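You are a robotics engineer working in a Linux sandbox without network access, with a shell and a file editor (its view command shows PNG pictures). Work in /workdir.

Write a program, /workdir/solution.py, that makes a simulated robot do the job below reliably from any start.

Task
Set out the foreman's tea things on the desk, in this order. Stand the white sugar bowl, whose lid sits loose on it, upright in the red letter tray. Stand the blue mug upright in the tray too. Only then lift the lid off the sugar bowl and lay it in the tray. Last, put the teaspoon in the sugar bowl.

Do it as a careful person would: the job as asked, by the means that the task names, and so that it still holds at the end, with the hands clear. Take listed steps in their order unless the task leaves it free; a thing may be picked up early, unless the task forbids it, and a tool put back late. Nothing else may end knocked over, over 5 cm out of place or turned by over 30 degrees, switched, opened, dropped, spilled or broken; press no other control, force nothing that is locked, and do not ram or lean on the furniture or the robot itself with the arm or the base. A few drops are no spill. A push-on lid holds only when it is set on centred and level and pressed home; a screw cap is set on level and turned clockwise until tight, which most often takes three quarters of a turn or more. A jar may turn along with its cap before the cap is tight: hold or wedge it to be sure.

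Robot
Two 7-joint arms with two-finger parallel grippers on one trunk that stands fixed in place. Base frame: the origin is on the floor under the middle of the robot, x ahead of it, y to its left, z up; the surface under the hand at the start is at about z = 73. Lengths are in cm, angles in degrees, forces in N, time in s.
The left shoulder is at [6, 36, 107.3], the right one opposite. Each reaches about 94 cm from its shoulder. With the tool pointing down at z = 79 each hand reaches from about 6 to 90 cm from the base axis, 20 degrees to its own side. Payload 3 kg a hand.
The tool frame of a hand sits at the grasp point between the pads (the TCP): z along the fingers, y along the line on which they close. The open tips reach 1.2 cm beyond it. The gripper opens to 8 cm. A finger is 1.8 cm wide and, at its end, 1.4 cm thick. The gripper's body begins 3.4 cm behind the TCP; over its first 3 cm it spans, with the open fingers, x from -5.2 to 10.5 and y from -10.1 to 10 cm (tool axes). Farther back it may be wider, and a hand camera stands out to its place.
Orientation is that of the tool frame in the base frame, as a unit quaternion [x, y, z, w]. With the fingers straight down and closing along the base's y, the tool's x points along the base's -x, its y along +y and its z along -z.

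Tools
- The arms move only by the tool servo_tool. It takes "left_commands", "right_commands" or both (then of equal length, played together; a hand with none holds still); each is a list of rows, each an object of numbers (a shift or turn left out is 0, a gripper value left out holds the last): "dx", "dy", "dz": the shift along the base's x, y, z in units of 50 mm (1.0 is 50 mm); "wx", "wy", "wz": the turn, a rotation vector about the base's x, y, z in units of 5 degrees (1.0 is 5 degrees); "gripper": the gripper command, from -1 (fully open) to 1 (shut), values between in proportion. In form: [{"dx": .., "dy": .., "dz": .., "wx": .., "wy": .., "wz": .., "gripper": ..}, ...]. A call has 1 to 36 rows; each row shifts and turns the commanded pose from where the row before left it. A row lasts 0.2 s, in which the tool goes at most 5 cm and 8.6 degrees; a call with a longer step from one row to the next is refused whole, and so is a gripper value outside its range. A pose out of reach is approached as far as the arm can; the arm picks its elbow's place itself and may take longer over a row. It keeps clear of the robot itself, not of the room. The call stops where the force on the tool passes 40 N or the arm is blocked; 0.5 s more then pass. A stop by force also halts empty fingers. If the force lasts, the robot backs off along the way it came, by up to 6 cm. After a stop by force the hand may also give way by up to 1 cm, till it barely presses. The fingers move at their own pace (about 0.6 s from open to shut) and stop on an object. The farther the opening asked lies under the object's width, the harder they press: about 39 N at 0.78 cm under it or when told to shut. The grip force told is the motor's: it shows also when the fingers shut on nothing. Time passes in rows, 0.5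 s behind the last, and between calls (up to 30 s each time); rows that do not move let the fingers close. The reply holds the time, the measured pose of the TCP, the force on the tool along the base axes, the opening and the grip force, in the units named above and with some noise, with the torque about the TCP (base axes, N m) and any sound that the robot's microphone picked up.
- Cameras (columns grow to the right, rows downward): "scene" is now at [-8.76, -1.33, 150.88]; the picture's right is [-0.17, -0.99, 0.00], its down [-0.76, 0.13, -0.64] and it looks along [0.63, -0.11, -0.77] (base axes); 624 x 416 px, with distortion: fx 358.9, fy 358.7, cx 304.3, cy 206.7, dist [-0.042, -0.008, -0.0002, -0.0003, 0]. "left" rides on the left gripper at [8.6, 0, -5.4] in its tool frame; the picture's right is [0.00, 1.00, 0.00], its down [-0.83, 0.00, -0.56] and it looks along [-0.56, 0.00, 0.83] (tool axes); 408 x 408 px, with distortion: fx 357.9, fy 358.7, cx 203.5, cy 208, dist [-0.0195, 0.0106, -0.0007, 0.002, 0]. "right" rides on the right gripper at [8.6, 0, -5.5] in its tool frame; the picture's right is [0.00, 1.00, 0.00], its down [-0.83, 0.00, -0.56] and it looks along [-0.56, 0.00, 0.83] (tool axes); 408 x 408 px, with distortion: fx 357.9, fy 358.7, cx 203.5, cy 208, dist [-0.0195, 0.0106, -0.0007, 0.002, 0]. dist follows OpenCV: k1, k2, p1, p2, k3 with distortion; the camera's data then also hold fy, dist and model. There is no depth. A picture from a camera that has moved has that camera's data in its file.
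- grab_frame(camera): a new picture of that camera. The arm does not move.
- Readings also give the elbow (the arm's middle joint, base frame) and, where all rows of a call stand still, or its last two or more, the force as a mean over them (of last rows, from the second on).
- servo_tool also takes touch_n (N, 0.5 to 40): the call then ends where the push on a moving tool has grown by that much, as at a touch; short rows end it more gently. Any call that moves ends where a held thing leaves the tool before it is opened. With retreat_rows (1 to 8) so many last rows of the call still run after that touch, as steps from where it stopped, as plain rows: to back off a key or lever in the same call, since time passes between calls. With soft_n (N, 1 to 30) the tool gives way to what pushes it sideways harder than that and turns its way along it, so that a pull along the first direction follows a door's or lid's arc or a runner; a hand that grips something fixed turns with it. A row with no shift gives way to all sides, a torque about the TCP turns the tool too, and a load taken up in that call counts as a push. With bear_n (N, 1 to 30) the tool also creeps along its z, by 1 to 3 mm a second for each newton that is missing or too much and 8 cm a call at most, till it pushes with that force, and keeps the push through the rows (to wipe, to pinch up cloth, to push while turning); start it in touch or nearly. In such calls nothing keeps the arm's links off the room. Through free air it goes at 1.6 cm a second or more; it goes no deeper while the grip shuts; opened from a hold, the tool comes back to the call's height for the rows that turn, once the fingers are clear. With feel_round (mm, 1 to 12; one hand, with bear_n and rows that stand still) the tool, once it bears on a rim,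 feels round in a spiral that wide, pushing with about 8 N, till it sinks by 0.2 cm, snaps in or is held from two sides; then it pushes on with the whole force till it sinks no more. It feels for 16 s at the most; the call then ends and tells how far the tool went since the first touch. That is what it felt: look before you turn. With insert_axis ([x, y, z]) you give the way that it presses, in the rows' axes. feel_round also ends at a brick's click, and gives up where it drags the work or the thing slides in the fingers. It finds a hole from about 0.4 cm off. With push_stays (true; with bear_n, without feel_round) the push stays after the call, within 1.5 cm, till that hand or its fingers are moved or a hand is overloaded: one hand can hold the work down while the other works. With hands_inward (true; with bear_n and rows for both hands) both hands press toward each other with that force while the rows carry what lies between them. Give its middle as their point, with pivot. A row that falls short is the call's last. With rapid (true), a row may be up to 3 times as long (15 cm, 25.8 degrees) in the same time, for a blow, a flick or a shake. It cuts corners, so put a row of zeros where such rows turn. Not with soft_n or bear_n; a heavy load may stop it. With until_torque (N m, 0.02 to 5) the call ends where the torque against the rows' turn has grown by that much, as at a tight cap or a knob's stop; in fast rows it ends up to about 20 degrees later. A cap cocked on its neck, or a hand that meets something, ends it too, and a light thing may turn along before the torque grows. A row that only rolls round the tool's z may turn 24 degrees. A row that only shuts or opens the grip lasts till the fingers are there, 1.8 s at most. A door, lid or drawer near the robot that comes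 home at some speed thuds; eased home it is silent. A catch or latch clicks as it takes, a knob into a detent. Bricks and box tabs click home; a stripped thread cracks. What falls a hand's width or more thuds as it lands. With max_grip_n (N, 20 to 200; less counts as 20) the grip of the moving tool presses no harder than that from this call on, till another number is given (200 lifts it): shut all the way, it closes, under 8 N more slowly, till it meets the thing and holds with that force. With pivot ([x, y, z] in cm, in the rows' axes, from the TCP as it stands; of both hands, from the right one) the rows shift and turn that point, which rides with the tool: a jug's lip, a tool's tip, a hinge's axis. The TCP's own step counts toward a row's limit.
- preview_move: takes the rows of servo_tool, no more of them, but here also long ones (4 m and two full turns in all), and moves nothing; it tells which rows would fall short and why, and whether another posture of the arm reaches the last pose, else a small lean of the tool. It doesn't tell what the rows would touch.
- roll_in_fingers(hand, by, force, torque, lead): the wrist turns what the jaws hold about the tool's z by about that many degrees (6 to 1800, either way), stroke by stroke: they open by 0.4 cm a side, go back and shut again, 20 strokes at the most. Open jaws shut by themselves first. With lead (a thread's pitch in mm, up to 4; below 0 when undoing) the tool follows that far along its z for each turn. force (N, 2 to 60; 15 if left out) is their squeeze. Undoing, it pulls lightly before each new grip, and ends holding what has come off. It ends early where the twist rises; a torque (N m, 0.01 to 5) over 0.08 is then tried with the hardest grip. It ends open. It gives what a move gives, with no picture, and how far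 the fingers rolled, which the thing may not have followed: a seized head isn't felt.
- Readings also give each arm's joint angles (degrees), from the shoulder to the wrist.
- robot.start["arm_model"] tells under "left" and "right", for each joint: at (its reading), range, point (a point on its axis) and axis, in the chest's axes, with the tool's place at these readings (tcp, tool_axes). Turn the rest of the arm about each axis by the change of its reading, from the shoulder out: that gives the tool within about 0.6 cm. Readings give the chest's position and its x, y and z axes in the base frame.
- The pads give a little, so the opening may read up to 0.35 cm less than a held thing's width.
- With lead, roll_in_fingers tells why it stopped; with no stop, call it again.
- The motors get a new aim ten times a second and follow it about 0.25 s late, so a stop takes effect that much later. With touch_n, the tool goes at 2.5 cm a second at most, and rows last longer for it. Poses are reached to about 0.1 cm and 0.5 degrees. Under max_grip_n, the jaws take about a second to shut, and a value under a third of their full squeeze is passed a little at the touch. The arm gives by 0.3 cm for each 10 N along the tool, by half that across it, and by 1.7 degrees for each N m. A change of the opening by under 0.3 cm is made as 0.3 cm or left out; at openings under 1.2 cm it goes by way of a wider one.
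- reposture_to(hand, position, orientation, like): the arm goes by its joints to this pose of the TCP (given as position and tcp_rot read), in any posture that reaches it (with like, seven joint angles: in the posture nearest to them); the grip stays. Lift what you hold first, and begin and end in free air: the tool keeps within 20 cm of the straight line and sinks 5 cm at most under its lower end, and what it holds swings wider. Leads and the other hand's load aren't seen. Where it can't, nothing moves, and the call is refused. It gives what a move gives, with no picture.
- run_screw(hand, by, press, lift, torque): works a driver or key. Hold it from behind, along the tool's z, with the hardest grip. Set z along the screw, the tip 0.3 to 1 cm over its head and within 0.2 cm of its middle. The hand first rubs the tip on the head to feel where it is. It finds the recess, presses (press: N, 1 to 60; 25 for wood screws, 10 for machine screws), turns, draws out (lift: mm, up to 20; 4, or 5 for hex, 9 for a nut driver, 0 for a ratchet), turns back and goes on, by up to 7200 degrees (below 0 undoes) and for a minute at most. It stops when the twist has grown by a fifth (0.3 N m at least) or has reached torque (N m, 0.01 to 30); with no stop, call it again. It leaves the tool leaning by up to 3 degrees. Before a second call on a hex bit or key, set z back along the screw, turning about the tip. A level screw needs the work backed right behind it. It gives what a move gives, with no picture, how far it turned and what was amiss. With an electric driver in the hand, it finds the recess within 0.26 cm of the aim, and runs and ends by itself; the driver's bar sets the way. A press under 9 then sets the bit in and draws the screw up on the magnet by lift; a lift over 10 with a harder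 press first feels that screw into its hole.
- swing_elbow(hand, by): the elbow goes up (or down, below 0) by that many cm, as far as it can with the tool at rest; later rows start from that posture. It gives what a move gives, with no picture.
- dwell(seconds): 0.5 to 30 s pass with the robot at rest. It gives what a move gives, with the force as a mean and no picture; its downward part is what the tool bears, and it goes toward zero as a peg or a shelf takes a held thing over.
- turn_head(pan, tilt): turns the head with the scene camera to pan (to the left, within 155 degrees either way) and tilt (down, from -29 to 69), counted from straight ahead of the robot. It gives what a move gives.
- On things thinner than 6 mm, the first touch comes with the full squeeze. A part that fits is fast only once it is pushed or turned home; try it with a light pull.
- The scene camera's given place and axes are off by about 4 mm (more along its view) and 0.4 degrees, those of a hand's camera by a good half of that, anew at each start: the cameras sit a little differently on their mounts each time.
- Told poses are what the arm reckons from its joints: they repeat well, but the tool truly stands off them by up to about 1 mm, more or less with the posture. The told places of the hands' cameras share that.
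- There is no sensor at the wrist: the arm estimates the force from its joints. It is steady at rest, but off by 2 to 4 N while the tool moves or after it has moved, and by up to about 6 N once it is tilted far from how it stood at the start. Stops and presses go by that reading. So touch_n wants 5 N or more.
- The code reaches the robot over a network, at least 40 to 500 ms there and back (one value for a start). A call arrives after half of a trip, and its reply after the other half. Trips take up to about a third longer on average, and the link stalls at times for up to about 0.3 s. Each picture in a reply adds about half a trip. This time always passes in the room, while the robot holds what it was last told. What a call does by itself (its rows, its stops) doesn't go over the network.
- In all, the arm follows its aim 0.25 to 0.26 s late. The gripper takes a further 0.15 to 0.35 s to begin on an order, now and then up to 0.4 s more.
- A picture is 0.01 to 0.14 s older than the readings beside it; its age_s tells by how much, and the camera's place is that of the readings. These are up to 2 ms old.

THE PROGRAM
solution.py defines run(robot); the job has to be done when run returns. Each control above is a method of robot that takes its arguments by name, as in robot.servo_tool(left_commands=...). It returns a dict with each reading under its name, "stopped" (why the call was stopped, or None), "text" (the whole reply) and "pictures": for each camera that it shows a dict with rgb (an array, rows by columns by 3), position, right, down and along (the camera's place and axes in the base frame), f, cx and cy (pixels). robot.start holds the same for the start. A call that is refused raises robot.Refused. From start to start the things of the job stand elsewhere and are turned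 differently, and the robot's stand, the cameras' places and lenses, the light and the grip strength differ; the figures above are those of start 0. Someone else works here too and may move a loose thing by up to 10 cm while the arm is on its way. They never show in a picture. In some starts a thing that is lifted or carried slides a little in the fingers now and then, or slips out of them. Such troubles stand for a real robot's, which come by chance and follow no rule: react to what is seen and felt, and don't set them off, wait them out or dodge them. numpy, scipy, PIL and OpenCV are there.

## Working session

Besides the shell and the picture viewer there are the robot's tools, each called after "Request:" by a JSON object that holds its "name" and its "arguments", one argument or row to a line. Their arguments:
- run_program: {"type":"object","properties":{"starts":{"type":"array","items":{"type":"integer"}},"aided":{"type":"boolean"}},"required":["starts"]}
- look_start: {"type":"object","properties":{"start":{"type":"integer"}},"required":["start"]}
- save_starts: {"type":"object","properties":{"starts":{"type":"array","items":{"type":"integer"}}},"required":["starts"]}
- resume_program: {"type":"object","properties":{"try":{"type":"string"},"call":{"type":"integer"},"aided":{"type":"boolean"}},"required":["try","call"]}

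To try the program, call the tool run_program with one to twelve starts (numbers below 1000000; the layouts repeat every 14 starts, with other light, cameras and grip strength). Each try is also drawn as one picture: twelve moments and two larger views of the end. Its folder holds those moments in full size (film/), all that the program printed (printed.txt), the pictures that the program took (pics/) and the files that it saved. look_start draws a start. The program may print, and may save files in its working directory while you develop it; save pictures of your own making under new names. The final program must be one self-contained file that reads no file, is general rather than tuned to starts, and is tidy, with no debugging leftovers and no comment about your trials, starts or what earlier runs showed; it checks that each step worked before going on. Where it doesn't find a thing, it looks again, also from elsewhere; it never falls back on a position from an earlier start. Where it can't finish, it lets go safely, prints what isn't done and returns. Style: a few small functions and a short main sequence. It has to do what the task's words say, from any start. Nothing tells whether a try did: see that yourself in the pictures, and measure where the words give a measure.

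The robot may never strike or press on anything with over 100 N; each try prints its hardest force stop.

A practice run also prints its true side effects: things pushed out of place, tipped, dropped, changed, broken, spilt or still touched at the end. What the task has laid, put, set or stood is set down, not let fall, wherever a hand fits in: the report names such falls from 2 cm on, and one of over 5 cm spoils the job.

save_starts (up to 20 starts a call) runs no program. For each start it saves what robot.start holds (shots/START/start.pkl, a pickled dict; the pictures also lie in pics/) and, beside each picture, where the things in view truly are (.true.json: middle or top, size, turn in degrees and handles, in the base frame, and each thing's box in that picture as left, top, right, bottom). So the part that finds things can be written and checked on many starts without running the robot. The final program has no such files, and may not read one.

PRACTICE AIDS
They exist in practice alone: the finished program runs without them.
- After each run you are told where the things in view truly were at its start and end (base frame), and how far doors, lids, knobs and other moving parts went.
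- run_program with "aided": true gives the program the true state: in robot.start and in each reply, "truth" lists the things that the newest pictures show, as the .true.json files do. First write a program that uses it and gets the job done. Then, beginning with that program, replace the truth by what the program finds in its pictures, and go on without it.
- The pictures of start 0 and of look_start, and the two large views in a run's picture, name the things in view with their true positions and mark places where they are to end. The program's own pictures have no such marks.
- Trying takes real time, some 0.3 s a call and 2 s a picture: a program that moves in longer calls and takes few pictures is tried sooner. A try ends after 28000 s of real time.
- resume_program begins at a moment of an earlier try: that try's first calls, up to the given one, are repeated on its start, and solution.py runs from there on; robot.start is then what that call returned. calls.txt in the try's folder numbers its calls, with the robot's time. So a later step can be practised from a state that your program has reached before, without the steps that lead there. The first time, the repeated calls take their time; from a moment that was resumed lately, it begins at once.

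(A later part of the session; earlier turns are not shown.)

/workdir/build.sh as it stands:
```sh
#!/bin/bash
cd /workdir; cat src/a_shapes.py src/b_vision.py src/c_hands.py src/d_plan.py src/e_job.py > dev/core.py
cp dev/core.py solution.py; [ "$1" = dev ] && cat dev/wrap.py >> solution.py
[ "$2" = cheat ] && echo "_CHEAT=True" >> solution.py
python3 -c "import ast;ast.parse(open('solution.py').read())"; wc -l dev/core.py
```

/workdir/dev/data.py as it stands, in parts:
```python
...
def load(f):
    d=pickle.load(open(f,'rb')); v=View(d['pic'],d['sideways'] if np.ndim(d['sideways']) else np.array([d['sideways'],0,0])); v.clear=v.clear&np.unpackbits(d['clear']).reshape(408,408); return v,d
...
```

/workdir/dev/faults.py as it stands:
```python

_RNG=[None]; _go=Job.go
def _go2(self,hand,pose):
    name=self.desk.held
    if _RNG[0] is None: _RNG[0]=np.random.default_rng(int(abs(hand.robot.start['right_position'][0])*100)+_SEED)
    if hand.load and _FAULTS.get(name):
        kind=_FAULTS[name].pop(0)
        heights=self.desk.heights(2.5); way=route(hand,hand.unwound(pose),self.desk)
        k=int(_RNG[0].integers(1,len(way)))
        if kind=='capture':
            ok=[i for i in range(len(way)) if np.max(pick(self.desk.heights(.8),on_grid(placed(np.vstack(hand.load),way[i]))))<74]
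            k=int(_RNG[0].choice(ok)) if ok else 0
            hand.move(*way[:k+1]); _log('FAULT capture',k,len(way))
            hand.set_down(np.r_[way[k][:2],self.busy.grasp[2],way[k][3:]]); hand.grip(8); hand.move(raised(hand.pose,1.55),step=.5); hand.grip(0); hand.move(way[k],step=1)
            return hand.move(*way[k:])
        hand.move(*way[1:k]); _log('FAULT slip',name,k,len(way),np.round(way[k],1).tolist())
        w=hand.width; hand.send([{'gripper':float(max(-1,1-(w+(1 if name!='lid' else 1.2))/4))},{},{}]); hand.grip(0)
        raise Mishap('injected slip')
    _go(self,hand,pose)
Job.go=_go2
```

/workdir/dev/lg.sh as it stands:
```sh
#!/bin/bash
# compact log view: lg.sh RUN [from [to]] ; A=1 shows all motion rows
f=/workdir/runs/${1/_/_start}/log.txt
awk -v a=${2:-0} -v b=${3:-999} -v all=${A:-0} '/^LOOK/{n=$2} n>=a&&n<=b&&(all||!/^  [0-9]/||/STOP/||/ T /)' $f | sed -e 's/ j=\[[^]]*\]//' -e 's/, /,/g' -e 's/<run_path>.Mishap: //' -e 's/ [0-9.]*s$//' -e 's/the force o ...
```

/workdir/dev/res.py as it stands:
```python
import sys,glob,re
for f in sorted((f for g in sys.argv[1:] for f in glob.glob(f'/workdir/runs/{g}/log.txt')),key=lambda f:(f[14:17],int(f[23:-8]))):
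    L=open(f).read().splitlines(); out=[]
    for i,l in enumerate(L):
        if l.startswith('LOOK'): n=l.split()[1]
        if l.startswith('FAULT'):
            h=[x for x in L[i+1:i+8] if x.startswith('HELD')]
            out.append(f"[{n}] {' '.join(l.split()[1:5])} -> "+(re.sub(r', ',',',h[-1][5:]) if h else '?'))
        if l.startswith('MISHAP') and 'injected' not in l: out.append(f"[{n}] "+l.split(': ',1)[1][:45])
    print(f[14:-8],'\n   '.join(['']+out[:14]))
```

Request:
{"name": "run_program", "arguments": {
  "starts": [19,24,25,26,27,28,29,30],
  "aided": true
}}

```text
start 19: the program ran to its end; ended at 226 s after 105 calls; force stops 0; side effects: none; picture: runs/020_start19/film.png
truly, at the start (base frame, cm): sugar bowl middle [73.0, 3.0, 76.2], turned 180.0 degrees; card tray top [73.7, -16.9, 73.4], turned 87.0 degrees; mug middle [59.6, 11.6, 77.7], turned 85.0 degrees; sugar bowl lid middle [73.0, 3.0, 80.6], turned 180.0 degrees; teaspoon middle [84.6, 9.0, 73.7], turned -91.0 degrees; letter tray middle [73.7, -16.9, 76.2], turned 87.0 degrees
truly, at the end (base frame, cm): sugar bowl middle [64.3, -10.9, 76.6], turned -122.0 degrees; card tray top [73.7, -16.9, 73.4], turned 87.0 degrees; mug middle [65.0, -21.4, 78.1], turned 35.0 degrees; sugar bowl lid middle [80.0, -17.5, 75.2], turned -156.0 degrees; teaspoon middle [66.7, -9.9, 79.2], turned -174.0 degrees
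truly, parts that move: monitor power button slides from 0 (shut) to 2 (open) mm: -0 at the start, -0 to -0 on the way, -0 at the end; top foremans desk drawer slides from 0 (shut) to 525 (open) mm: 0 at the start, 0 to 0 on the way, 0 at the end

start 24: the program ran to its end; ended at 215 s after 105 calls; force stops 0; side effects: none; picture: runs/020_start24/film.png
truly, at the start (base frame, cm): sugar bowl middle [73.0, 8.0, 76.2], turned 180.0 degrees; card tray top [67.6, -31.7, 73.4], turned 15.0 degrees; mug middle [92.3, 32.9, 77.7], turned -98.0 degrees; sugar bowl lid middle [73.0, 8.0, 80.6], turned 180.0 degrees; teaspoon middle [58.5, 27.5, 73.7], turned 120.0 degrees; letter tray middle [67.6, -31.7, 76.2], turned 15.0 degrees
truly, at the end (base frame, cm): sugar bowl middle [70.7, -20.9, 76.6], turned -159.0 degrees; card tray top [67.6, -31.7, 73.4], turned 15.0 degrees; mug middle [59.4, -25.0, 78.1], turned -110.0 degrees; sugar bowl lid middle [72.3, -36.9, 75.2], turned -179.0 degrees; teaspoon middle [71.7, -23.4, 79.1], turned 130.0 degrees
truly, parts that move: monitor power button slides from 0 (shut) to 2 (open) mm: -0 at the start, -0 to -0 on the way, -0 at the end; top foremans desk drawer slides from 0 (shut) to 525 (open) mm: 0 at the start, 0 to 0 on the way, 0 at the end; middle foremans desk drawer slides from 0 (shut) to 525 (open) mm: 0 at the start, 0 to 0 on the way, 0 at the end; desk phone zero key slides from 0 (shut) to 2 (open) mm: -0 at the start, -0 to -0 on the way, -0 at the end; desk phone nine key slides from 0 (shut) to 2 (open) mm: -0 at the start, -0 to -0 on the way, -0 at the end

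start 25: the program ran to its end; ended at 302 s after 151 calls; force stops 0; side effects: none; picture: runs/020_start25/film.png
truly, at the start (base frame, cm): sugar bowl middle [73.0, 3.0, 76.2], turned 180.0 degrees; card tray top [71.4, -37.6, 73.4], turned 21.0 degrees; mug middle [79.0, 15.0, 77.7], turned 159.0 degrees; sugar bowl lid middle [73.0, 3.0, 80.6], turned -180.0 degrees; teaspoon middle [58.5, 28.2, 73.7], turned -97.0 degrees; letter tray middle [71.4, -37.6, 76.2], turned 21.0 degrees
truly, at the end (base frame, cm): sugar bowl middle [73.4, -26.9, 76.6], turned -165.0 degrees; card tray top [71.4, -37.6, 73.4], turned 21.0 degrees; mug middle [70.8, -47.0, 78.1], turned 55.0 degrees; sugar bowl lid middle [63.8, -34.2, 75.2], turned -162.0 degrees; teaspoon middle [74.7, -24.6, 79.1], turned -125.0 degrees
truly, parts that move: monitor power button slides from 0 (shut) to 2 (open) mm: -0 at the start, -0 to -0 on the way, -0 at the end; top foremans desk drawer slides from 0 (shut) to 525 (open) mm: 0 at the start, 0 to 0 on the way, 0 at the end; middle foremans desk drawer slides from 0 (shut) to 525 (open) mm: 0 at the start, 0 to 0 on the way, 0 at the end; desk phone zero key slides from 0 (shut) to 2 (open) mm: -0 at the start, -0 to -0 on the way, -0 at the end; desk phone nine key slides from 0 (shut) to 2 (open) mm: -0 at the start, -0 to -0 on the way, -0 at the end

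start 26: the program ran to its end; ended at 215 s after 105 calls; force stops 0; side effects: none; picture: runs/020_start26/film.png
truly, at the start (base frame, cm): sugar bowl middle [73.0, 8.0, 76.2], turned 180.0 degrees; card tray top [70.1, -26.9, 73.4], turned -149.0 degrees; mug middle [67.7, 40.7, 77.7], turned -16.0 degrees; sugar bowl lid middle [73.0, 8.0, 80.6], turned -180.0 degrees; teaspoon middle [61.4, 23.8, 73.7], turned 109.0 degrees; letter tray middle [70.1, -26.9, 76.2], turned -149.0 degrees
truly, at the end (base frame, cm): sugar bowl middle [70.0, -15.7, 76.6], turned -159.0 degrees; card tray top [70.1, -26.9, 73.4], turned -149.0 degrees; mug middle [61.6, -22.5, 78.1], turned -37.0 degrees; sugar bowl lid middle [68.0, -35.0, 75.2], turned -159.0 degrees; teaspoon middle [71.4, -17.8, 79.1], turned 140.0 degrees
truly, parts that move: monitor power button slides from 0 (shut) to 2 (open) mm: -0 at the start, -0 to -0 on the way, -0 at the end; top foremans desk drawer slides from 0 (shut) to 525 (open) mm: 0 at the start, 0 to 0 on the way, 0 at the end; desk phone zero key slides from 0 (shut) to 2 (open) mm: -0 at the start, -0 to -0 on the way, -0 at the end; middle foremans desk drawer slides from 0 (shut) to 525 (open) mm: 0 at the start, 0 to 0 on the way, 0 at the end

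start 27: the program ran to its end; ended at 321 s after 155 calls; force stops 0; side effects: none; picture: runs/020_start27/film.png
truly, at the start (base frame, cm): sugar bowl middle [73.0, 13.0, 76.2], turned 180.0 degrees; card tray top [67.1, -26.7, 73.4], turned -7.0 degrees; mug middle [85.8, 52.0, 77.7], turned 179.0 degrees; sugar bowl lid middle [73.0, 13.0, 80.6], turned -180.0 degrees; teaspoon middle [70.3, 45.1, 73.7], turned -132.0 degrees; letter tray middle [67.1, -26.7, 76.2], turned -7.0 degrees
truly, at the end (base frame, cm): sugar bowl middle [73.9, -18.0, 76.6], turned -158.0 degrees; mug middle [60.9, -24.4, 78.1], turned 128.0 degrees; sugar bowl lid middle [68.9, -36.8, 75.2], turned -136.0 degrees; teaspoon middle [74.7, -20.4, 79.1], turned 105.0 degrees
truly, parts that move: monitor power button slides from 0 (shut) to 2 (open) mm: -0 at the start, -0 to -0 on the way, -0 at the end; top foremans desk drawer slides from 0 (shut) to 525 (open) mm: 0 at the start, 0 to 0 on the way, 0 at the end; middle foremans desk drawer slides from 0 (shut) to 525 (open) mm: 0 at the start, 0 to 0 on the way, 0 at the end; desk phone zero key slides from 0 (shut) to 2 (open) mm: -0 at the start, -0 to -0 on the way, -0 at the end; desk phone nine key slides from 0 (shut) to 2 (open) mm: -0 at the start, -0 to -0 on the way, -0 at the end
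bowl: it slid in the fingers

start 28: the program ran to its end; ended at 404 s after 175 calls; force stops 0; side effects: none; picture: runs/020_start28/film.png
truly, at the start (base frame, cm): sugar bowl middle [73.0, 3.0, 76.2], turned 180.0 degrees; card tray top [68.6, -41.1, 73.4], turned 170.0 degrees; mug middle [66.2, 22.2, 77.7], turned 176.0 degrees; sugar bowl lid middle [73.0, 3.0, 80.6], turned -180.0 degrees; teaspoon middle [65.2, 34.4, 73.7], turned -170.0 degrees; letter tray middle [68.6, -41.1, 76.2], turned 170.0 degrees
truly, at the end (base frame, cm): sugar bowl middle [75.6, -32.7, 76.6], turned -165.0 degrees; card tray top [68.6, -41.1, 73.4], turned 170.0 degrees; mug middle [71.7, -50.4, 78.1], turned 120.0 degrees; sugar bowl lid middle [63.0, -38.3, 75.2], turned 148.0 degrees; teaspoon middle [75.2, -35.4, 79.2], turned 90.0 degrees; letter tray middle [68.6, -41.1, 76.2], turned 170.0 degrees
truly, parts that move: monitor power button slides from 0 (shut) to 2 (open) mm: -0 at the start, -0 to -0 on the way, -0 at the end; top foremans desk drawer slides from 0 (shut) to 525 (open) mm: 0 at the start, 0 to 0 on the way, 0 at the end; middle foremans desk drawer slides from 0 (shut) to 525 (open) mm: 0 at the start, 0 to 0 on the way, 0 at the end; desk phone zero key slides from 0 (shut) to 2 (open) mm: -0 at the start, -0 to -0 on the way, -0 at the end; desk phone nine key slides from 0 (shut) to 2 (open) mm: -0 at the start, -0 to -0 on the way, -0 at the end
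bowl: it slid in the fingers

start 29: the program ran to its end; ended at 272 s after 129 calls; force stops 0; side effects: none; picture: runs/020_start29/film.png
truly, at the start (base frame, cm): sugar bowl middle [73.0, 13.0, 76.2], turned 180.0 degrees; card tray top [73.1, -27.0, 73.4], turned 10.0 degrees; mug middle [76.1, 48.8, 77.7], turned -43.0 degrees; sugar bowl lid middle [73.0, 13.0, 80.6], turned 180.0 degrees; teaspoon middle [78.3, 30.0, 73.7], turned 140.0 degrees; letter tray middle [73.1, -27.0, 76.2], turned 10.0 degrees
truly, at the end (base frame, cm): sugar bowl middle [77.2, -16.8, 76.6], turned -159.0 degrees; card tray top [73.1, -27.0, 73.4], turned 10.0 degrees; mug middle [65.8, -20.3, 78.1], turned -91.0 degrees; sugar bowl lid middle [75.0, -37.0, 75.2], turned -180.0 degrees; teaspoon middle [79.3, -18.3, 79.1], turned 129.0 degrees
truly, parts that move: monitor power button slides from 0 (shut) to 2 (open) mm: -0 at the start, -0 to -0 on the way, -0 at the end; top foremans desk drawer slides from 0 (shut) to 525 (open) mm: 0 at the start, 0 to 0 on the way, 0 at the end; middle foremans desk drawer slides from 0 (shut) to 525 (open) mm: 0 at the start, 0 to 0 on the way, 0 at the end; desk phone zero key slides from 0 (shut) to 2 (open) mm: -0 at the start, -0 to -0 on the way, -0 at the end; desk phone nine key slides from 0 (shut) to 2 (open) mm: -0 at the start, -0 to -0 on the way, -0 at the end

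start 30: the program ran to its end; ended at 269 s after 134 calls; force stops 0; side effects: none; picture: runs/020_start30/film.png
truly, at the start (base frame, cm): sugar bowl middle [73.0, 13.0, 76.2], turned 180.0 degrees; card tray top [71.5, -30.0, 73.4], turned 13.0 degrees; mug middle [88.1, 41.1, 77.7], turned -106.0 degrees; sugar bowl lid middle [73.0, 13.0, 80.6], turned 180.0 degrees; teaspoon middle [60.4, 47.1, 73.7], turned -102.0 degrees; letter tray middle [71.5, -30.0, 76.2], turned 13.0 degrees
truly, at the end (base frame, cm): sugar bowl middle [74.6, -19.7, 76.6], turned -165.0 degrees; card tray top [71.5, -30.0, 73.4], turned 13.0 degrees; mug middle [63.3, -23.5, 78.1], turned -107.0 degrees; sugar bowl lid middle [76.0, -35.1, 75.2], turned 175.0 degrees; teaspoon middle [75.9, -17.4, 79.1], turned -135.0 degrees
truly, parts that move: monitor power button slides from 0 (shut) to 2 (open) mm: -0 at the start, -0 to -0 on the way, -0 at the end; top foremans desk drawer slides from 0 (shut) to 525 (open) mm: 0 at the start, 0 to 0 on the way, 0 at the end; middle foremans desk drawer slides from 0 (shut) to 525 (open) mm: 0 at the start, 0 to 0 on the way, 0 at the end; desk phone zero key slides from 0 (shut) to 2 (open) mm: -0 at the start, -0 to -0 on the way, -0 at the end; desk phone nine key slides from 0 (shut) to 2 (open) mm: -0 at the start, -0 to -0 on the way, -0 at the end
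```

```bash
cd /workdir; python3 dev/res.py '020_*'; dev/lg.sh 020_28 | head -90
```

```text
020_start19 
020_start24 
020_start25 
020_start26 
020_start27 
   [6] it slid in the fingers
020_start28 
   [6] it slid in the fingers
020_start29 
020_start30 
CAL left [ 0.03  -0.007  0.163]
CAL right [-0.188  0.155 -0.279]
LOOK 1 4.0s | spoon q0.35 e=[0.09,0.05] 0 | mug q0.50 e=[0.08,0.15] 0 LOST ['tray','bowl']
LOOK 2 2.1s | lidded bowl q0.75 e=[0.12,0.04] | mug q0.49 e=[-0.21,-0.06] 0 LOST ['tray']
LOOK 3 1.2s LOST ['tray']
LOOK 4 1.1s | tray q0.47 e=[0.17,-0.21] 1
PLAN bowl right c=2.6 h=2 g=[72.7,3.0,79.4,45.0,20.0] r=[75.4,-33.0,79.8,40.0,20.0] goal=[75.7,-32.7,73.4],40
LOOK 5 0.3s | lidded bowl q0.50 e=[0.16,0.16]
PLAN bowl right c=0.2 h=2 g=[72.7,3.2,79.4,45.0,20.0] r=[75.4,-33.0,79.8,40.0,20.0] goal=[75.7,-32.7,73.4],40
LOOK 6 0.3s | lidded bowl q0.44 e=[0.16,0.12]
PLAN bowl right c=0.1 h=2 g=[72.7,3.1,79.4,45.0,20.0] r=[75.4,-33.0,79.8,40.0,20.0] goal=[75.7,-32.7,73.4],40
  55.3 r n=13 T [70.83,1.36,79.87,45.12,19.82,-0.01] F=[-0.8,-0.3,1.8] w=7.94  
  59.5 r n=6 T [72.73,3.14,79.22,45.14,19.88,-0.16] F=[-2.6,-1.4,4.8] w=7.98  
HELD bowl [72.9,3.4,77.1] -173.0 tilt 13 foot 72.5
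MISHAP it slid in the fingers
HELD bowl [72.9,3.4,77.1] -173.0 tilt 13 foot 72.5
HELD bowl [72.9,3.4,77.1] -173.0 tilt 13 foot 72.5
LIDALONE False 7.66
HELD bowl [73.0,3.4,78.5] -173.0 tilt 13 foot 73.9
HELD bowl [73.0,3.4,78.5] -173.0 tilt 13 foot 73.9
LIDALONE False 7.66
HELD bowl [73.0,3.4,77.6] -173.0 tilt 13 foot 73.1
  71.6 r n=2 T [72.72,3.2,81.12,45.13,19.78,-0.12] F=[-1.5,1.3,0.0] w=7.66  
HELD bowl [73.0,3.4,76.8] -173.0 tilt 13 foot 72.2
  74.0 r n=12 T [72.74,3.19,80.31,45.15,19.73,-0.23] F=[-0.9,0.7,1.1] w=7.66 STOP touch
HELD bowl [73.0,3.4,76.8] -173.0 tilt 13 foot 72.2
  75.7 r n=9 T [72.74,3.19,80.29,45.15,19.99,0.05] F=[-1.3,0.8,0.5] w=7.66 STOP touch
RELEASE bowl
HELD bowl [72.4,2.8,76.2] -176.0 tilt 0 foot 73.0
LOOK 7 0.5s LOST ['bowl']
LOOK 8 0.8s | lidded bowl q0.64 e=[0.06,-0.01]
PLAN bowl right c=2.3 h=1 g=[72.3,2.8,79.4,30.0,10.0] r=[75.5,-32.9,79.8,40.0,10.0] goal=[75.7,-32.7,73.4],40
LOOK 9 0.3s | lidded bowl q0.54 e=[0.18,0.11]
PLAN bowl right c=0.1 h=1 g=[72.4,2.9,79.4,30.0,10.0] r=[75.5,-32.9,79.8,40.0,10.0] goal=[75.7,-32.7,73.4],40
LOOK 10 0.3s | lidded bowl q0.46 e=[0.18,0.07]
PLAN bowl right c=-0.1 h=1 g=[72.4,2.9,79.4,30.0,10.0] r=[75.5,-32.9,79.8,40.0,10.0] goal=[75.7,-32.7,73.4],40
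  110.6 r n=13 T [70.11,1.41,79.7,29.65,10.13,0.17] F=[0.2,1.5,2.7] w=8.01  
  114.8 r n=6 T [72.34,2.71,79.33,29.65,10.13,0.17] F=[-0.9,0.2,4.6] w=8.01 STOP touch
HELD bowl [72.4,2.8,77.7] -176.0 tilt 0 foot 74.5
PLAN bowl right c=1.2 h=1 g=[72.4,2.9,79.4,0.0,10.0] r=[75.5,-32.9,79.8,40.0,10.0] goal=[75.7,-32.7,73.4],40
HELD bowl [75.6,-32.8,85.2] -165.0 tilt 0 foot 81.9
HELD bowl [75.6,-32.8,85.1] -165.0 tilt 0 foot 81.9
LOOK 11
PLAN bowl right c=-1.3 h=1 g=[72.4,2.9,79.4,0.0,10.0] r=[75.5,-32.9,79.8,40.0,10.0] goal=[75.7,-32.7,73.4],40
HELD bowl [75.6,-32.8,78.2] -165.0 tilt 0 foot 75.0
  129.8 r n=14 T [75.51,-32.86,81.35,40.05,10.19,-0.17] F=[-0.5,0.3,0.3] w=7.91  
HELD bowl [75.6,-32.8,76.7] -165.0 tilt 0 foot 73.4
  133.1 r n=12 T [75.54,-32.84,79.75,40.15,10.23,-0.08] F=[-0.6,-0.9,-0.7] w=7.91 STOP touch
RELEASE bowl
HELD bowl [75.6,-32.7,76.6] -165.0 tilt 0 foot 73.4
LOOK 12 0.3s | lidded bowl q0.66 e=[0.07,-0.03]
LOOK 13
PLAN mug left c=6.2 h=96 g=[70.9,24.2,80.7,-53.7,0.0] r=[67.2,1.3,80.7,-70.0,0.0] goal=[63.8,0.0,73.0],160
LOOK 14 1.3s | mug q0.43 e=[-0.1,0.1] 0
PLAN mug left c=4.0 h=96 g=[71.0,24.4,80.7,-53.7,0.0] r=[67.2,1.3,80.7,-70.0,0.0] goal=[63.8,0.0,73.0],160
LOOK 15 0.8s | mug q0.37 e=[-0.1,0.1] 0
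PLAN mug left c=3.7 h=96 g=[71.0,24.4,80.7,-53.7,0.0] r=[67.2,1.3,80.7,-70.0,0.0] goal=[63.8,0.0,73.0],160
  167.6 l n=11 T [70.95,24.43,80.67,-53.75,0.15,-0.05] F=[0.0,-0.7,-1.2] w=3.6  
HELD mug [66.2,22.5,79.1] 173.0 tilt 2 foot 74.1
PLAN mug left c=6.2 h=96 g=[71.0,24.4,80.7,-53.7,0.0] r=[67.2,1.3,80.7,-70.0,0.0] goal=[63.8,0.0,73.0],160
HELD mug [62.1,0.8,80.2] 157.0 tilt 1 foot 75.3
HELD mug [62.1,0.9,80.2] 157.0 tilt 1 foot 75.3
LOOK 16
PLAN mug left c=3.7 h=96 g=[71.0,24.4,80.7,-53.7,0.0] r=[67.2,1.3,80.7,-70.0,0.0] goal=[63.8,0.0,73.0],160
HELD mug [62.1,0.9,79.2] 157.0 tilt 1 foot 74.3
  182.3 l n=2 T [67.24,1.41,82.26,-70.21,0.1,-0.35] F=[0.1,1.0,-2.6] w=0.49  
HELD mug [62.1,0.9,77.8] 157.0 tilt 1 foot 72.9
  185.4 l n=12 T [67.25,1.39,80.79,-70.21,0.1,-0.35] F=[0.5,1.4,-1.4] w=0.49 STOP touch
RELEASE mug
HELD mug [62.2,0.9,77.7] 157.0 tilt 0 foot 73.0
LOOK 17 0.7s | mug q0.52 e=[-0.08,0.1] 1
LOOK 18
PLAN mug right c=1.4 h=78 g=[67.3,-1.1,80.7,68.2,0.0] r=[74.4,-54.9,81.1,30.0,0.0] goal=[72.5,-51.7,73.4],120
LOOK 19 0.6s | mug q0.44 e=[-0.04,0.1] 1
PLAN mug right c=-1.0 h=78 g=[67.3,-1.1,80.7,67.6,0.0] r=[74.4,-54.9,81.1,30.0,0.0] goal=[72.5,-51.7,73.4],120
LOOK 20 0.5s | mug q0.44 e=[-0.03,0.06] 1
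PLAN mug right c=-1.1 h=78 g=[67.3,-1.2,80.7,67.6,0.0] r=[74.4,-54.9,81.1,30.0,0.0] goal=[72.5,-51.7,73.4],120
  221.7 r n=11 T [67.28,-1.22,80.57,67.57,-0.16,-0.03] F=[-0.4,1.3,2.7] w=3.57  
HELD mug [62.3,0.8,79.1] 157.0 tilt 2 foot 74.1
PLAN mug right c=1.3 h=78 g=[67.3,-1.2,80.7,67.6,0.0] r=[74.4,-54.9,81.1,30.0,0.0] goal=[72.5,-51.7,73.4],120
HELD mug [71.6,-50.2,80.5] 120.0 tilt 2 foot 75.5
HELD mug [71.6,-50.3,80.5] 120.0 tilt 2 foot 75.5
LOOK 21
PLAN mug right c=-1.2 h=78 g=[67.3,-1.2,80.7,67.6,0.0] r=[74.4,-54.9,81.1,30.0,0.0] goal=[72.5,-51.7,73.4],120
HELD mug [71.7,-50.3,79.6] 120.0 tilt 2 foot 74.7
  237.2 r n=2 T [74.37,-54.92,82.65,29.8,-0.28,-0.16] F=[0.3,0.7,-0.8] w=0.59  
HELD mug [71.6,-50.3,78.2] 120.0 tilt 1 foot 73.3
  240.3 r n=12 T [74.37,-54.94,81.17,29.91,-0.3,0.2] F=[1.0,1.1,-1.2] w=0.59 STOP touch
RELEASE mug
HELD mug [71.7,-50.4,78.1] 120.0 tilt 0 foot 73.4
```

View /workdir/runs/020_start28/film.png

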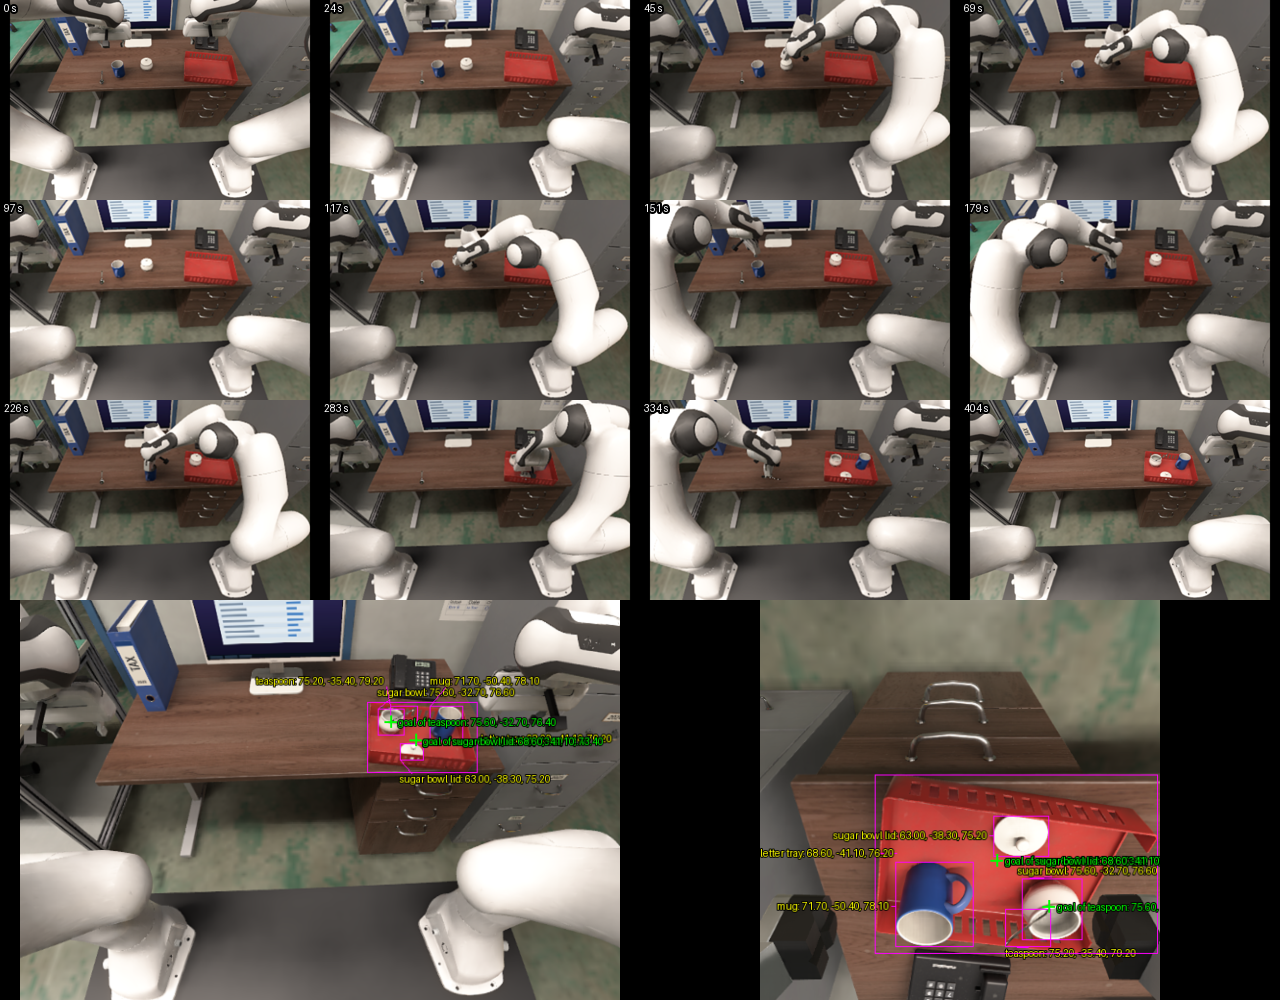

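```bash
cd /workdir; ./build.sh dev; cat dev/faults.py >> solution.py; echo "_SEED=1; _FAULTS={'bowl':['capture']}" >> solution.py; tail -3 solution.py
```

```text
1110 dev/core.py
    _go(self,hand,pose)
Job.go=_go2
_SEED=1; _FAULTS={'bowl':['capture']}
```

Request:
{"name": "run_program", "arguments": {
  "starts": [4,26,29],
  "aided": true
}}

```text
start 4: the program ran to its end; ended at 367 s after 186 calls; force stops 0; side effects: none; picture: runs/021_start4/film.png
truly, at the start (base frame, cm): sugar bowl middle [73.0, 13.0, 76.2], turned 180.0 degrees; card tray top [70.9, -12.6, 73.4], turned 84.0 degrees; mug middle [91.3, 24.2, 77.7], turned 107.0 degrees; sugar bowl lid middle [73.0, 13.0, 80.6], turned 180.0 degrees; teaspoon middle [60.2, 8.0, 73.7], turned -164.0 degrees; letter tray middle [70.9, -12.6, 76.2], turned 84.0 degrees
truly, at the end (base frame, cm): sugar bowl middle [62.8, -5.9, 76.6], turned 152.0 degrees; card tray top [70.9, -12.6, 73.4], turned 84.0 degrees; mug middle [62.6, -15.2, 78.1], turned 48.0 degrees; sugar bowl lid middle [77.0, -19.4, 75.2], turned 165.0 degrees; teaspoon middle [65.0, -4.0, 79.2], turned -135.0 degrees
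truly, parts that move: monitor power button slides from 0 (shut) to 2 (open) mm: -0 at the start, -0 to -0 on the way, -0 at the end; top foremans desk drawer slides from 0 (shut) to 525 (open) mm: 0 at the start, 0 to 0 on the way, 0 at the end; desk phone zero key slides from 0 (shut) to 2 (open) mm: -0 at the start, -0 to -0 on the way, -0 at the end; middle foremans desk drawer slides from 0 (shut) to 525 (open) mm: 0 at the start, 0 to 0 on the way, 0 at the end
bowl: it dropped from under its lid

start 26: the program ran to its end; ended at 262 s after 138 calls; force stops 0; side effects: none; picture: runs/021_start26/film.png
truly, at the start (base frame, cm): sugar bowl middle [73.0, 8.0, 76.2], turned 180.0 degrees; card tray top [70.1, -26.9, 73.4], turned -149.0 degrees; mug middle [67.7, 40.7, 77.7], turned -16.0 degrees; sugar bowl lid middle [73.0, 8.0, 80.6], turned -180.0 degrees; teaspoon middle [61.4, 23.8, 73.7], turned 109.0 degrees; letter tray middle [70.1, -26.9, 76.2], turned -149.0 degrees
truly, at the end (base frame, cm): sugar bowl middle [70.0, -15.8, 76.6], turned -138.0 degrees; card tray top [70.1, -26.9, 73.4], turned -149.0 degrees; mug middle [61.6, -22.3, 78.1], turned -34.0 degrees; sugar bowl lid middle [68.1, -35.1, 75.2], turned -135.0 degrees; teaspoon middle [71.6, -17.8, 79.1], turned 145.0 degrees
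truly, parts that move: monitor power button slides from 0 (shut) to 2 (open) mm: -0 at the start, -0 to -0 on the way, -0 at the end; top foremans desk drawer slides from 0 (shut) to 525 (open) mm: 0 at the start, 0 to 0 on the way, 0 at the end; desk phone zero key slides from 0 (shut) to 2 (open) mm: -0 at the start, -0 to -0 on the way, -0 at the end; middle foremans desk drawer slides from 0 (shut) to 525 (open) mm: 0 at the start, 0 to 0 on the way, 0 at the end
bowl: it slid in the fingers

start 29: the program ran to its end; ended at 424 s after 219 calls; force stops 0; side effects: none; picture: runs/021_start29/film.png
truly, at the start (base frame, cm): sugar bowl middle [73.0, 13.0, 76.2], turned 180.0 degrees; card tray top [73.1, -27.0, 73.4], turned 10.0 degrees; mug middle [76.1, 48.8, 77.7], turned -43.0 degrees; sugar bowl lid middle [73.0, 13.0, 80.6], turned 180.0 degrees; teaspoon middle [78.3, 30.0, 73.7], turned 140.0 degrees; letter tray middle [73.1, -27.0, 76.2], turned 10.0 degrees
truly, at the end (base frame, cm): sugar bowl middle [76.6, -17.9, 76.6], turned -145.0 degrees; card tray top [73.1, -27.0, 73.4], turned 10.0 degrees; mug middle [78.3, -36.3, 78.1], turned -161.0 degrees; sugar bowl lid middle [67.0, -26.4, 75.2], turned 125.0 degrees; teaspoon middle [77.8, -19.9, 79.1], turned 113.0 degrees
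truly, parts that move: monitor power button slides from 0 (shut) to 2 (open) mm: -0 at the start, -0 to -0 on the way, -0 at the end; top foremans desk drawer slides from 0 (shut) to 525 (open) mm: 0 at the start, 0 to 0 on the way, 0 at the end; middle foremans desk drawer slides from 0 (shut) to 525 (open) mm: 0 at the start, 0 to 0 on the way, 0 at the end; desk phone zero key slides from 0 (shut) to 2 (open) mm: -0 at the start, -0 to -0 on the way, -0 at the end; desk phone nine key slides from 0 (shut) to 2 (open) mm: -0 at the start, -0 to -0 on the way, -0 at the end
bowl: it dropped from under its lid
spoon: there is no room for the hand
```

```bash
cd /workdir; python3 dev/res.py '021_*'; dev/lg.sh 021_29 | grep -v HELD | tail -62
```

```text
021_start4 
   [6] capture 11 13 -> bowl [63.4,-9.6,76.6] 107.0 tilt 0 foot 73.4
   [7] it dropped from under its lid
021_start26 
   [6] it slid in the fingers
   [6] capture 0 2 -> bowl [73.2,8.5,76.2] -172.0 tilt 0 foot 73.0
021_start29 
   [6] capture 3 11 -> bowl [74.3,4.3,76.2] -170.0 tilt 0 foot 73.0
   [7] it dropped from under its lid
   [37] there is no room for the hand
LOOK 28 0.7s | mug q0.43 e=[0.11,-0.21] 0
PLAN mug right c=-0.8 h=144 g=[60.4,6.6,80.7,94.1,0.0] r=[77.4,-33.4,81.1,50.0,0.0] goal=[80.2,-35.8,73.4],200
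LOOK 29 0.6s | mug q0.38 e=[0.07,-0.21] 0
PLAN mug right c=-1.2 h=144 g=[60.4,6.6,80.7,94.1,0.0] r=[77.4,-33.4,81.1,50.0,0.0] goal=[80.2,-35.8,73.4],200
  262.9 r n=11 T [60.27,6.55,80.65,93.81,-0.64,0.18] F=[1.1,-2.0,2.1] w=3.64  
PLAN mug right c=1.2 h=144 g=[60.4,6.6,80.7,94.1,0.0] r=[77.4,-33.4,81.1,50.0,0.0] goal=[80.2,-35.8,73.4],200
LOOK 30
PLAN mug right c=-1.3 h=144 g=[60.4,6.6,80.7,94.1,0.0] r=[77.4,-33.4,81.1,50.0,0.0] goal=[80.2,-35.8,73.4],200
  276.0 r n=5 T [77.32,-33.4,82.66,49.9,-0.56,-0.12] F=[2.7,0.1,-2.3] w=0.53  
  278.6 r n=12 T [77.39,-33.37,81.18,49.8,-0.45,-0.42] F=[2.1,0.5,-0.3] w=0.53 STOP touch
RELEASE mug
LOOK 31 0.7s | mug q0.51 e=[-0.21,-0.05] 1
LOOK 32
PLAN lid right c=1.2 h=0 g=[76.3,-17.8,82.6,60.0,0.0] r=[67.0,-26.4,76.8,20.0,0.0] goal=[67.0,-26.4,73.4],20
LOOK 33 0.3s | lidded bowl q0.57 e=[0.04,-0.03]
PLAN lid right c=-1.2 h=0 g=[76.3,-17.7,82.6,60.0,0.0] r=[67.0,-26.4,76.8,20.0,0.0] goal=[67.0,-26.4,73.4],20
LOOK 34 0.3s | lidded bowl q0.54 e=[0.04,-0.03]
PLAN lid right c=-1.3 h=0 g=[76.3,-17.7,82.6,60.0,0.0] r=[67.0,-26.4,76.8,20.0,0.0] goal=[67.0,-26.4,73.4],20
  297.4 r n=8 T [76.26,-17.78,82.69,60.0,-0.01,0.67] F=[2.8,-0.5,2.3] w=4.62  
PLAN lid right c=1.0 h=0 g=[76.3,-17.7,82.6,0.0,0.0] r=[67.0,-26.4,76.8,20.0,0.0] goal=[67.0,-26.4,73.4],20
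LOOK 35
PLAN lid right c=-1.5 h=0 g=[76.3,-17.7,82.6,0.0,0.0] r=[67.0,-26.4,76.8,20.0,0.0] goal=[67.0,-26.4,73.4],20
  308.3 r n=13 T [66.9,-26.36,78.39,20.28,0.1,0.56] F=[1.2,0.4,2.4] w=1.85  
  310.9 r n=12 T [67.02,-26.34,77.22,20.28,0.1,0.56] F=[2.7,-0.4,1.4] w=1.85 STOP touch
  312.2 r n=7 T [66.91,-26.43,77.21,20.28,0.19,0.43] F=[1.2,-0.3,1.6] w=1.85 STOP touch
RELEASE lid
LOOK 36 0.9s | bowl q0.49 e=[0.01,-0.03] | mug q0.18 e=[-0.14,0.15] 3 | lid q0.55 e=[0.02,0.0]
LOOK 37
MISHAP there is no room for the hand
LOOK 38 3.0s LOST ['spoon']
LOOK 39 1.4s | spoon q0.28 e=[-0.0,0.01] 0
PLAN spoon left c=10.4 h=12 g=[77.5,30.6,74.2,-40.0,0.0] r=[63.9,15.0,74.2,-100.0,0.0] goal=[63.8,14.0,73.0],80
LOOK 40 1.7s | spoon q0.33 e=[0.06,0.06] 0
PLAN spoon left c=8.1 h=12 g=[77.6,30.7,74.2,-39.7,0.0] r=[63.9,15.0,74.2,-100.0,0.0] goal=[63.8,14.0,73.0],80
LOOK 41 1.2s | spoon q0.18 e=[-0.02,0.05] 1
PLAN spoon left c=8.1 h=12 g=[77.5,30.7,74.2,-39.4,0.0] r=[63.9,15.0,74.2,-100.0,0.0] goal=[63.8,14.0,73.0],80
  343.3 l n=7 T [77.46,30.61,74.72,-39.88,0.02,0.62] F=[-1.0,0.1,-0.4] w=8.01  
  345.1 l n=6 T [77.48,30.6,74.26,-39.88,0.14,0.29] F=[0.2,-0.3,3.8] w=7.98  
MOVED spoon [78.3,30.0,73.7] 140.0 -> [78.2,29.8,73.7] 140.0 tilt 13
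PLAN spoon left c=10.1 h=12 g=[77.5,30.7,74.2,-39.4,0.0] r=[63.9,15.0,74.2,-100.0,0.0] goal=[63.8,14.0,73.0],80
LOOK 42
PLAN spoon left c=7.6 h=12 g=[77.5,30.7,74.2,-39.4,0.0] r=[63.9,15.0,74.2,-100.0,0.0] goal=[63.8,14.0,73.0],80
  355.6 l n=2 T [63.86,14.86,75.9,-100.14,0.18,0.75] F=[-0.1,-0.3,-1.0] w=0.45  
  358.6 l n=12 T [63.84,14.85,74.23,-100.14,0.02,0.73] F=[-0.2,-0.7,-1.0] w=0.45 STOP touch
RELEASE spoon
LOOK 43 1.8s | spoon q0.37 e=[-0.12,0.07] 2
LOOK 44
PLAN spoon right c=4.7 h=1 g=[63.1,11.6,74.4,79.5,22.0] r=[78.2,-21.0,82.3,120.0,-34.0] goal=[78.1,-20.9,79.5],120
LOOK 45 2.4s | spoon q0.28 e=[0.08,-0.37] 3
PLAN spoon right c=2.9 h=1 g=[63.4,11.1,74.4,80.3,22.0] r=[78.2,-21.0,82.3,120.0,-34.0] goal=[78.1,-20.9,79.5],120
LOOK 46 1.8s | spoon q0.17 e=[0.09,-0.34] 2
PLAN spoon right c=2.4 h=1 g=[63.3,11.1,74.4,79.4,22.0] r=[78.2,-21.0,82.3,120.0,-34.0] goal=[78.1,-20.9,79.5],120
  388.4 r n=7 T [63.41,11.25,74.86,79.1,21.52,0.01] F=[1.3,1.5,3.4] w=7.94  
  390.5 r n=6 T [63.45,11.23,74.49,79.1,21.52,0.01] F=[1.2,-1.4,3.0] w=7.94 STOP touch
PLAN spoon right c=3.8 h=1 g=[63.3,11.1,74.4,79.4,22.0] r=[78.2,-21.0,82.3,120.0,-34.0] goal=[78.1,-20.9,79.5],120
LOOK 47 0.2s | lid q0.53 e=[0.18,0.04]
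PLAN spoon right c=1.3 h=1 g=[63.3,11.1,74.4,79.4,22.0] r=[78.2,-21.0,82.3,120.0,-34.0] goal=[78.1,-20.9,79.5],120
  404.3 r n=14 T [78.12,-21.05,83.9,120.02,-33.88,0.06] F=[1.0,1.3,3.4] w=0.63  
  407.3 r n=12 T [78.13,-21.05,81.78,120.05,-33.8,-0.03] F=[-0.6,1.7,7.1] w=0.17  
RELEASE spoon
LOOK 48 1.1s | bowl q0.68 e=[-0.18,-0.02] | leaning spoon q0.27 at [78.2,-20.8,78.8] 111 42 | lid q0.56 e=[0.02,0.0]
LOOK 49
```

```bash
cd /workdir; cat dev/data.py; python3 - <<E
import pickle
for n in (4,12,20,36,37,38,39):
    d=pickle.load(open(f'runs/021_start29/v{n:02d}.pkl','rb')); print(n,{k:(v[0],v[1].round(1).tolist(),round(float(v[2]))) for k,v in d['after'].items()})
E
```

```text
import sys,glob,pickle,time
sys.path.insert(0,'/workdir/dev')
from core import *
import core
cv2.setNumThreads(1)
TN={'tray':'letter tray','mug':'mug','bowl':'sugar bowl','lid':'sugar bowl lid','spoon':'teaspoon'}
def truths(d):
    """name -> Thing for things at rest; a bowl with its lid has the shape 'lidded bowl'"""
    T={t['name']:t for t in d['truth']}; out={}
    for n in TN:
        t=T.get(TN[n])
        if t and n!=d['held'] and t['tilt']<8 and t['foot_top_z'][0]<73.6:
            p=np.r_[t['centre'][:2],max(t['foot_top_z'][0],73)]
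            if n=='mug': p=p-turned((1.9,0,0),t['yaw'])
            out[n]=Thing(n,p,t['yaw'])
    if 'bowl' in out:
        l=T.get(TN['lid']); b=out['bowl']
        on=(d['held']!='lid' and abs(l['foot_top_z'][0]-b.place[2]-5.8)<.5 and np.hypot(*(l['centre'][:2]-b.place[:2]))<1) if l else d['lid_on']
        if on: out['bowl']=replace(b,shape='lidded bowl')
    return out
def hide(T,n):
    P=[p for k,t in T.items() if k not in(n,'tray') for p in t.parts()]
    if 'tray' in T and n!='tray' and not in_tray(T['tray'],T.get(n,T['tray'].shifted(99,0))): P+=T['tray'].parts()[1:]
    return P
def load(f):
    d=pickle.load(open(f,'rb')); v=View(d['pic'],d['sideways'] if np.ndim(d['sideways']) else np.array([d['sideways'],0,0])); v.clear=v.clear&np.unpackbits(d['clear']).reshape(408,408); return v,d
def files(*pats): return [f for a in pats for f in sorted(glob.glob(f'/workdir/runs/{a}/v*.pkl'))]
def desk_of(run,n,key='after'):
    run='/workdir/runs/'+run.replace('_','_start'); D=pickle.load(open(run+'/desk.pkl','rb')); d=Desk(); sh=d.bare.shape
    d.bare,d.covered=[np.unpackbits(D[k])[:sh[0]*sh[1]].reshape(sh)>0 for k in('bare','covered')]
    d.things={k:Thing(*t) for k,t in pickle.load(open(f'{run}/v{n:02d}.pkl','rb'))[key].items()}; d.lost={}
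    return d
class FR:
    start={'left_position':[35,48,108],'right_position':[35,-48,108],'left_tcp_rot':[0,1,0,0],'right_tcp_rot':[0,1,0,0],'left_grip_width':8,'right_grip_width':8}
def hands(): return list(Job(FR()).hands.values())
def picture(d,*but):
    h=d.heights(0.1,*but); return np.ascontiguousarray(np.dstack([np.clip((h-72)*20,0,255),d.bare*90,(h>100)*255]).astype(np.uint8))
4 {'mug': ('mug', [74.7, 50.2, 73.0], 316), 'spoon': ('spoon', [97.6, 18.7, 73.0], 260), 'bowl': ('lidded bowl', [72.9, 13.2, 73.0], 0), 'tray': ('tray', [73.2, -27.3, 73.0], 10)}
12 {'mug': ('mug', [74.7, 50.2, 73.0], 316), 'spoon': ('spoon', [97.1, 18.9, 73.0], 111), 'tray': ('tray', [73.2, -27.3, 73.0], 10), 'bowl': ('bowl', [74.2, 4.7, 73.0], 0), 'lid': ('lid', [64.4, 7.1, 73.0], 0)}
20 {'mug': ('mug', [74.7, 50.2, 73.0], 316), 'spoon': ('spoon', [97.3, 16.2, 73.0], 111), 'tray': ('tray', [73.2, -27.3, 73.0], 10), 'bowl': ('lidded bowl', [76.3, -17.8, 73.4], 60)}
36 {'spoon': ('spoon', [97.3, 16.2, 73.0], 111), 'tray': ('tray', [73.2, -27.3, 73.0], 10), 'bowl': ('bowl', [76.3, -17.7, 73.4], 60), 'mug': ('mug', [80.0, -35.5, 73.4], 202), 'lid': ('lid', [67.0, -26.4, 73.4], 20)}
37 {'spoon': ('spoon', [97.3, 16.2, 73.0], 111), 'tray': ('tray', [73.2, -27.3, 73.0], 10), 'bowl': ('bowl', [76.3, -17.7, 73.4], 60), 'mug': ('mug', [80.0, -35.5, 73.4], 202), 'lid': ('lid', [67.0, -26.4, 73.4], 20)}
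38 {'tray': ('tray', [73.2, -27.3, 73.0], 10), 'bowl': ('bowl', [76.3, -17.7, 73.4], 60), 'mug': ('mug', [80.0, -35.5, 73.4], 202), 'lid': ('lid', [67.0, -26.4, 73.4], 20)}
39 {'tray': ('tray', [73.2, -27.3, 73.0], 10), 'bowl': ('bowl', [76.3, -17.7, 73.4], 60), 'mug': ('mug', [80.0, -35.5, 73.4], 202), 'lid': ('lid', [67.0, -26.4, 73.4], 20), 'spoon': ('spoon', [78.3, 30.0, 73.0], 140)}
```

```bash
cd /workdir; dev/lg.sh 021_29 0 5 | grep -v HELD | head -12;  dev/lg.sh 020_29 0 5 | grep -v HELD | head -12; cat dev/vv.py; cd dev; python3 vv.py - 021_29:1,2,12
```

```text
CAL left [ 0.017 -0.275  0.554]
CAL right [-0.026 -0.149  0.059]
LOOK 1 3.9s | spoon q0.00 e=[19.06,-8.78] 119 | mug q0.48 e=[-0.04,0.06] -1 LOST ['tray','bowl']
LOOK 2 3.2s | lidded bowl q0.72 e=[-0.09,0.17] | spoon q0.01 e=[19.3,-11.29] 120 LOST ['tray']
LOOK 3 1.2s | tray q0.43 e=[0.14,-0.23] 0
LOOK 4 0.4s | tray q0.47 e=[0.14,-0.31] 0
PLAN bowl right c=4.9 h=2 g=[72.5,13.2,79.4,45.0,20.0] r=[76.7,-17.3,79.8,60.0,20.0] goal=[76.9,-16.9,73.4],60
LOOK 5 2.6s | lidded bowl q0.52 e=[0.12,0.01] | spoon q0.43 e=[19.24,-9.59] -34
PLAN bowl right c=2.8 h=2 g=[72.7,13.0,79.4,45.0,20.0] r=[76.7,-17.3,79.8,60.0,20.0] goal=[76.9,-16.9,73.4],60
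CAL left [ 0.017 -0.275  0.554]
CAL right [-0.026 -0.148  0.061]
LOOK 1 3.7s | mug q0.49 e=[-0.0,0.08] 1 | spoon q0.21 e=[-0.02,0.07] 1 LOST ['tray','bowl']
LOOK 2 1.7s | lidded bowl q0.71 e=[-0.04,0.25] LOST ['tray']
LOOK 3 1.2s | tray q0.43 e=[0.1,-0.23] 0
LOOK 4 0.3s | tray q0.47 e=[0.15,-0.22] 0
PLAN bowl right c=5.0 h=2 g=[72.6,13.2,79.4,45.0,20.0] r=[76.7,-17.2,79.8,60.0,20.0] goal=[76.9,-16.8,73.4],60
LOOK 5 1.7s | lidded bowl q0.53 e=[0.12,-0.04] | spoon q0.19 e=[0.14,-0.37] 0
PLAN bowl right c=2.8 h=2 g=[72.7,13.0,79.4,45.0,20.0] r=[76.7,-17.2,79.8,60.0,20.0] goal=[76.9,-16.8,73.4],60
from data import *
ims=[]; col=sys.argv[1]
for a in sys.argv[2:]:
    run,ns=a.split(':'); run=run.replace('_','_start')
    for n in ns.split(','):
        v,d=load(f'/workdir/runs/{run}/v{int(n):02d}.pkl'); im=v.rgb.copy(); im[v.clear==0]=im[v.clear==0]*.6
        for key,c0 in (('before',(255,255,0)),('after',(0,255,0))):
          for k,t in d[key].items():
            if key=='after' or k not in d['after']: c,_=cv2.findContours(v.cover(Thing(*t).parts()),0,1); cv2.drawContours(im,c,-1,c0,1)
        cv2.putText(im,f'{run[4:]}:{n}',(5,15),0,.5,(255,255,0),1); ims.append(im)
        for c in col.split(',') if col!='-' else []: ims.append(np.dstack([np.uint8((v.colours[c]+1)*127)]*3))
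nc=min(4,len(ims))
while len(ims)%nc: ims.append(ims[0]*0)
cv2.imwrite('/workdir/dev/v.png',np.vstack([np.hstack(ims[i:i+nc]) for i in range(0,len(ims),nc)])[...,::-1])
```

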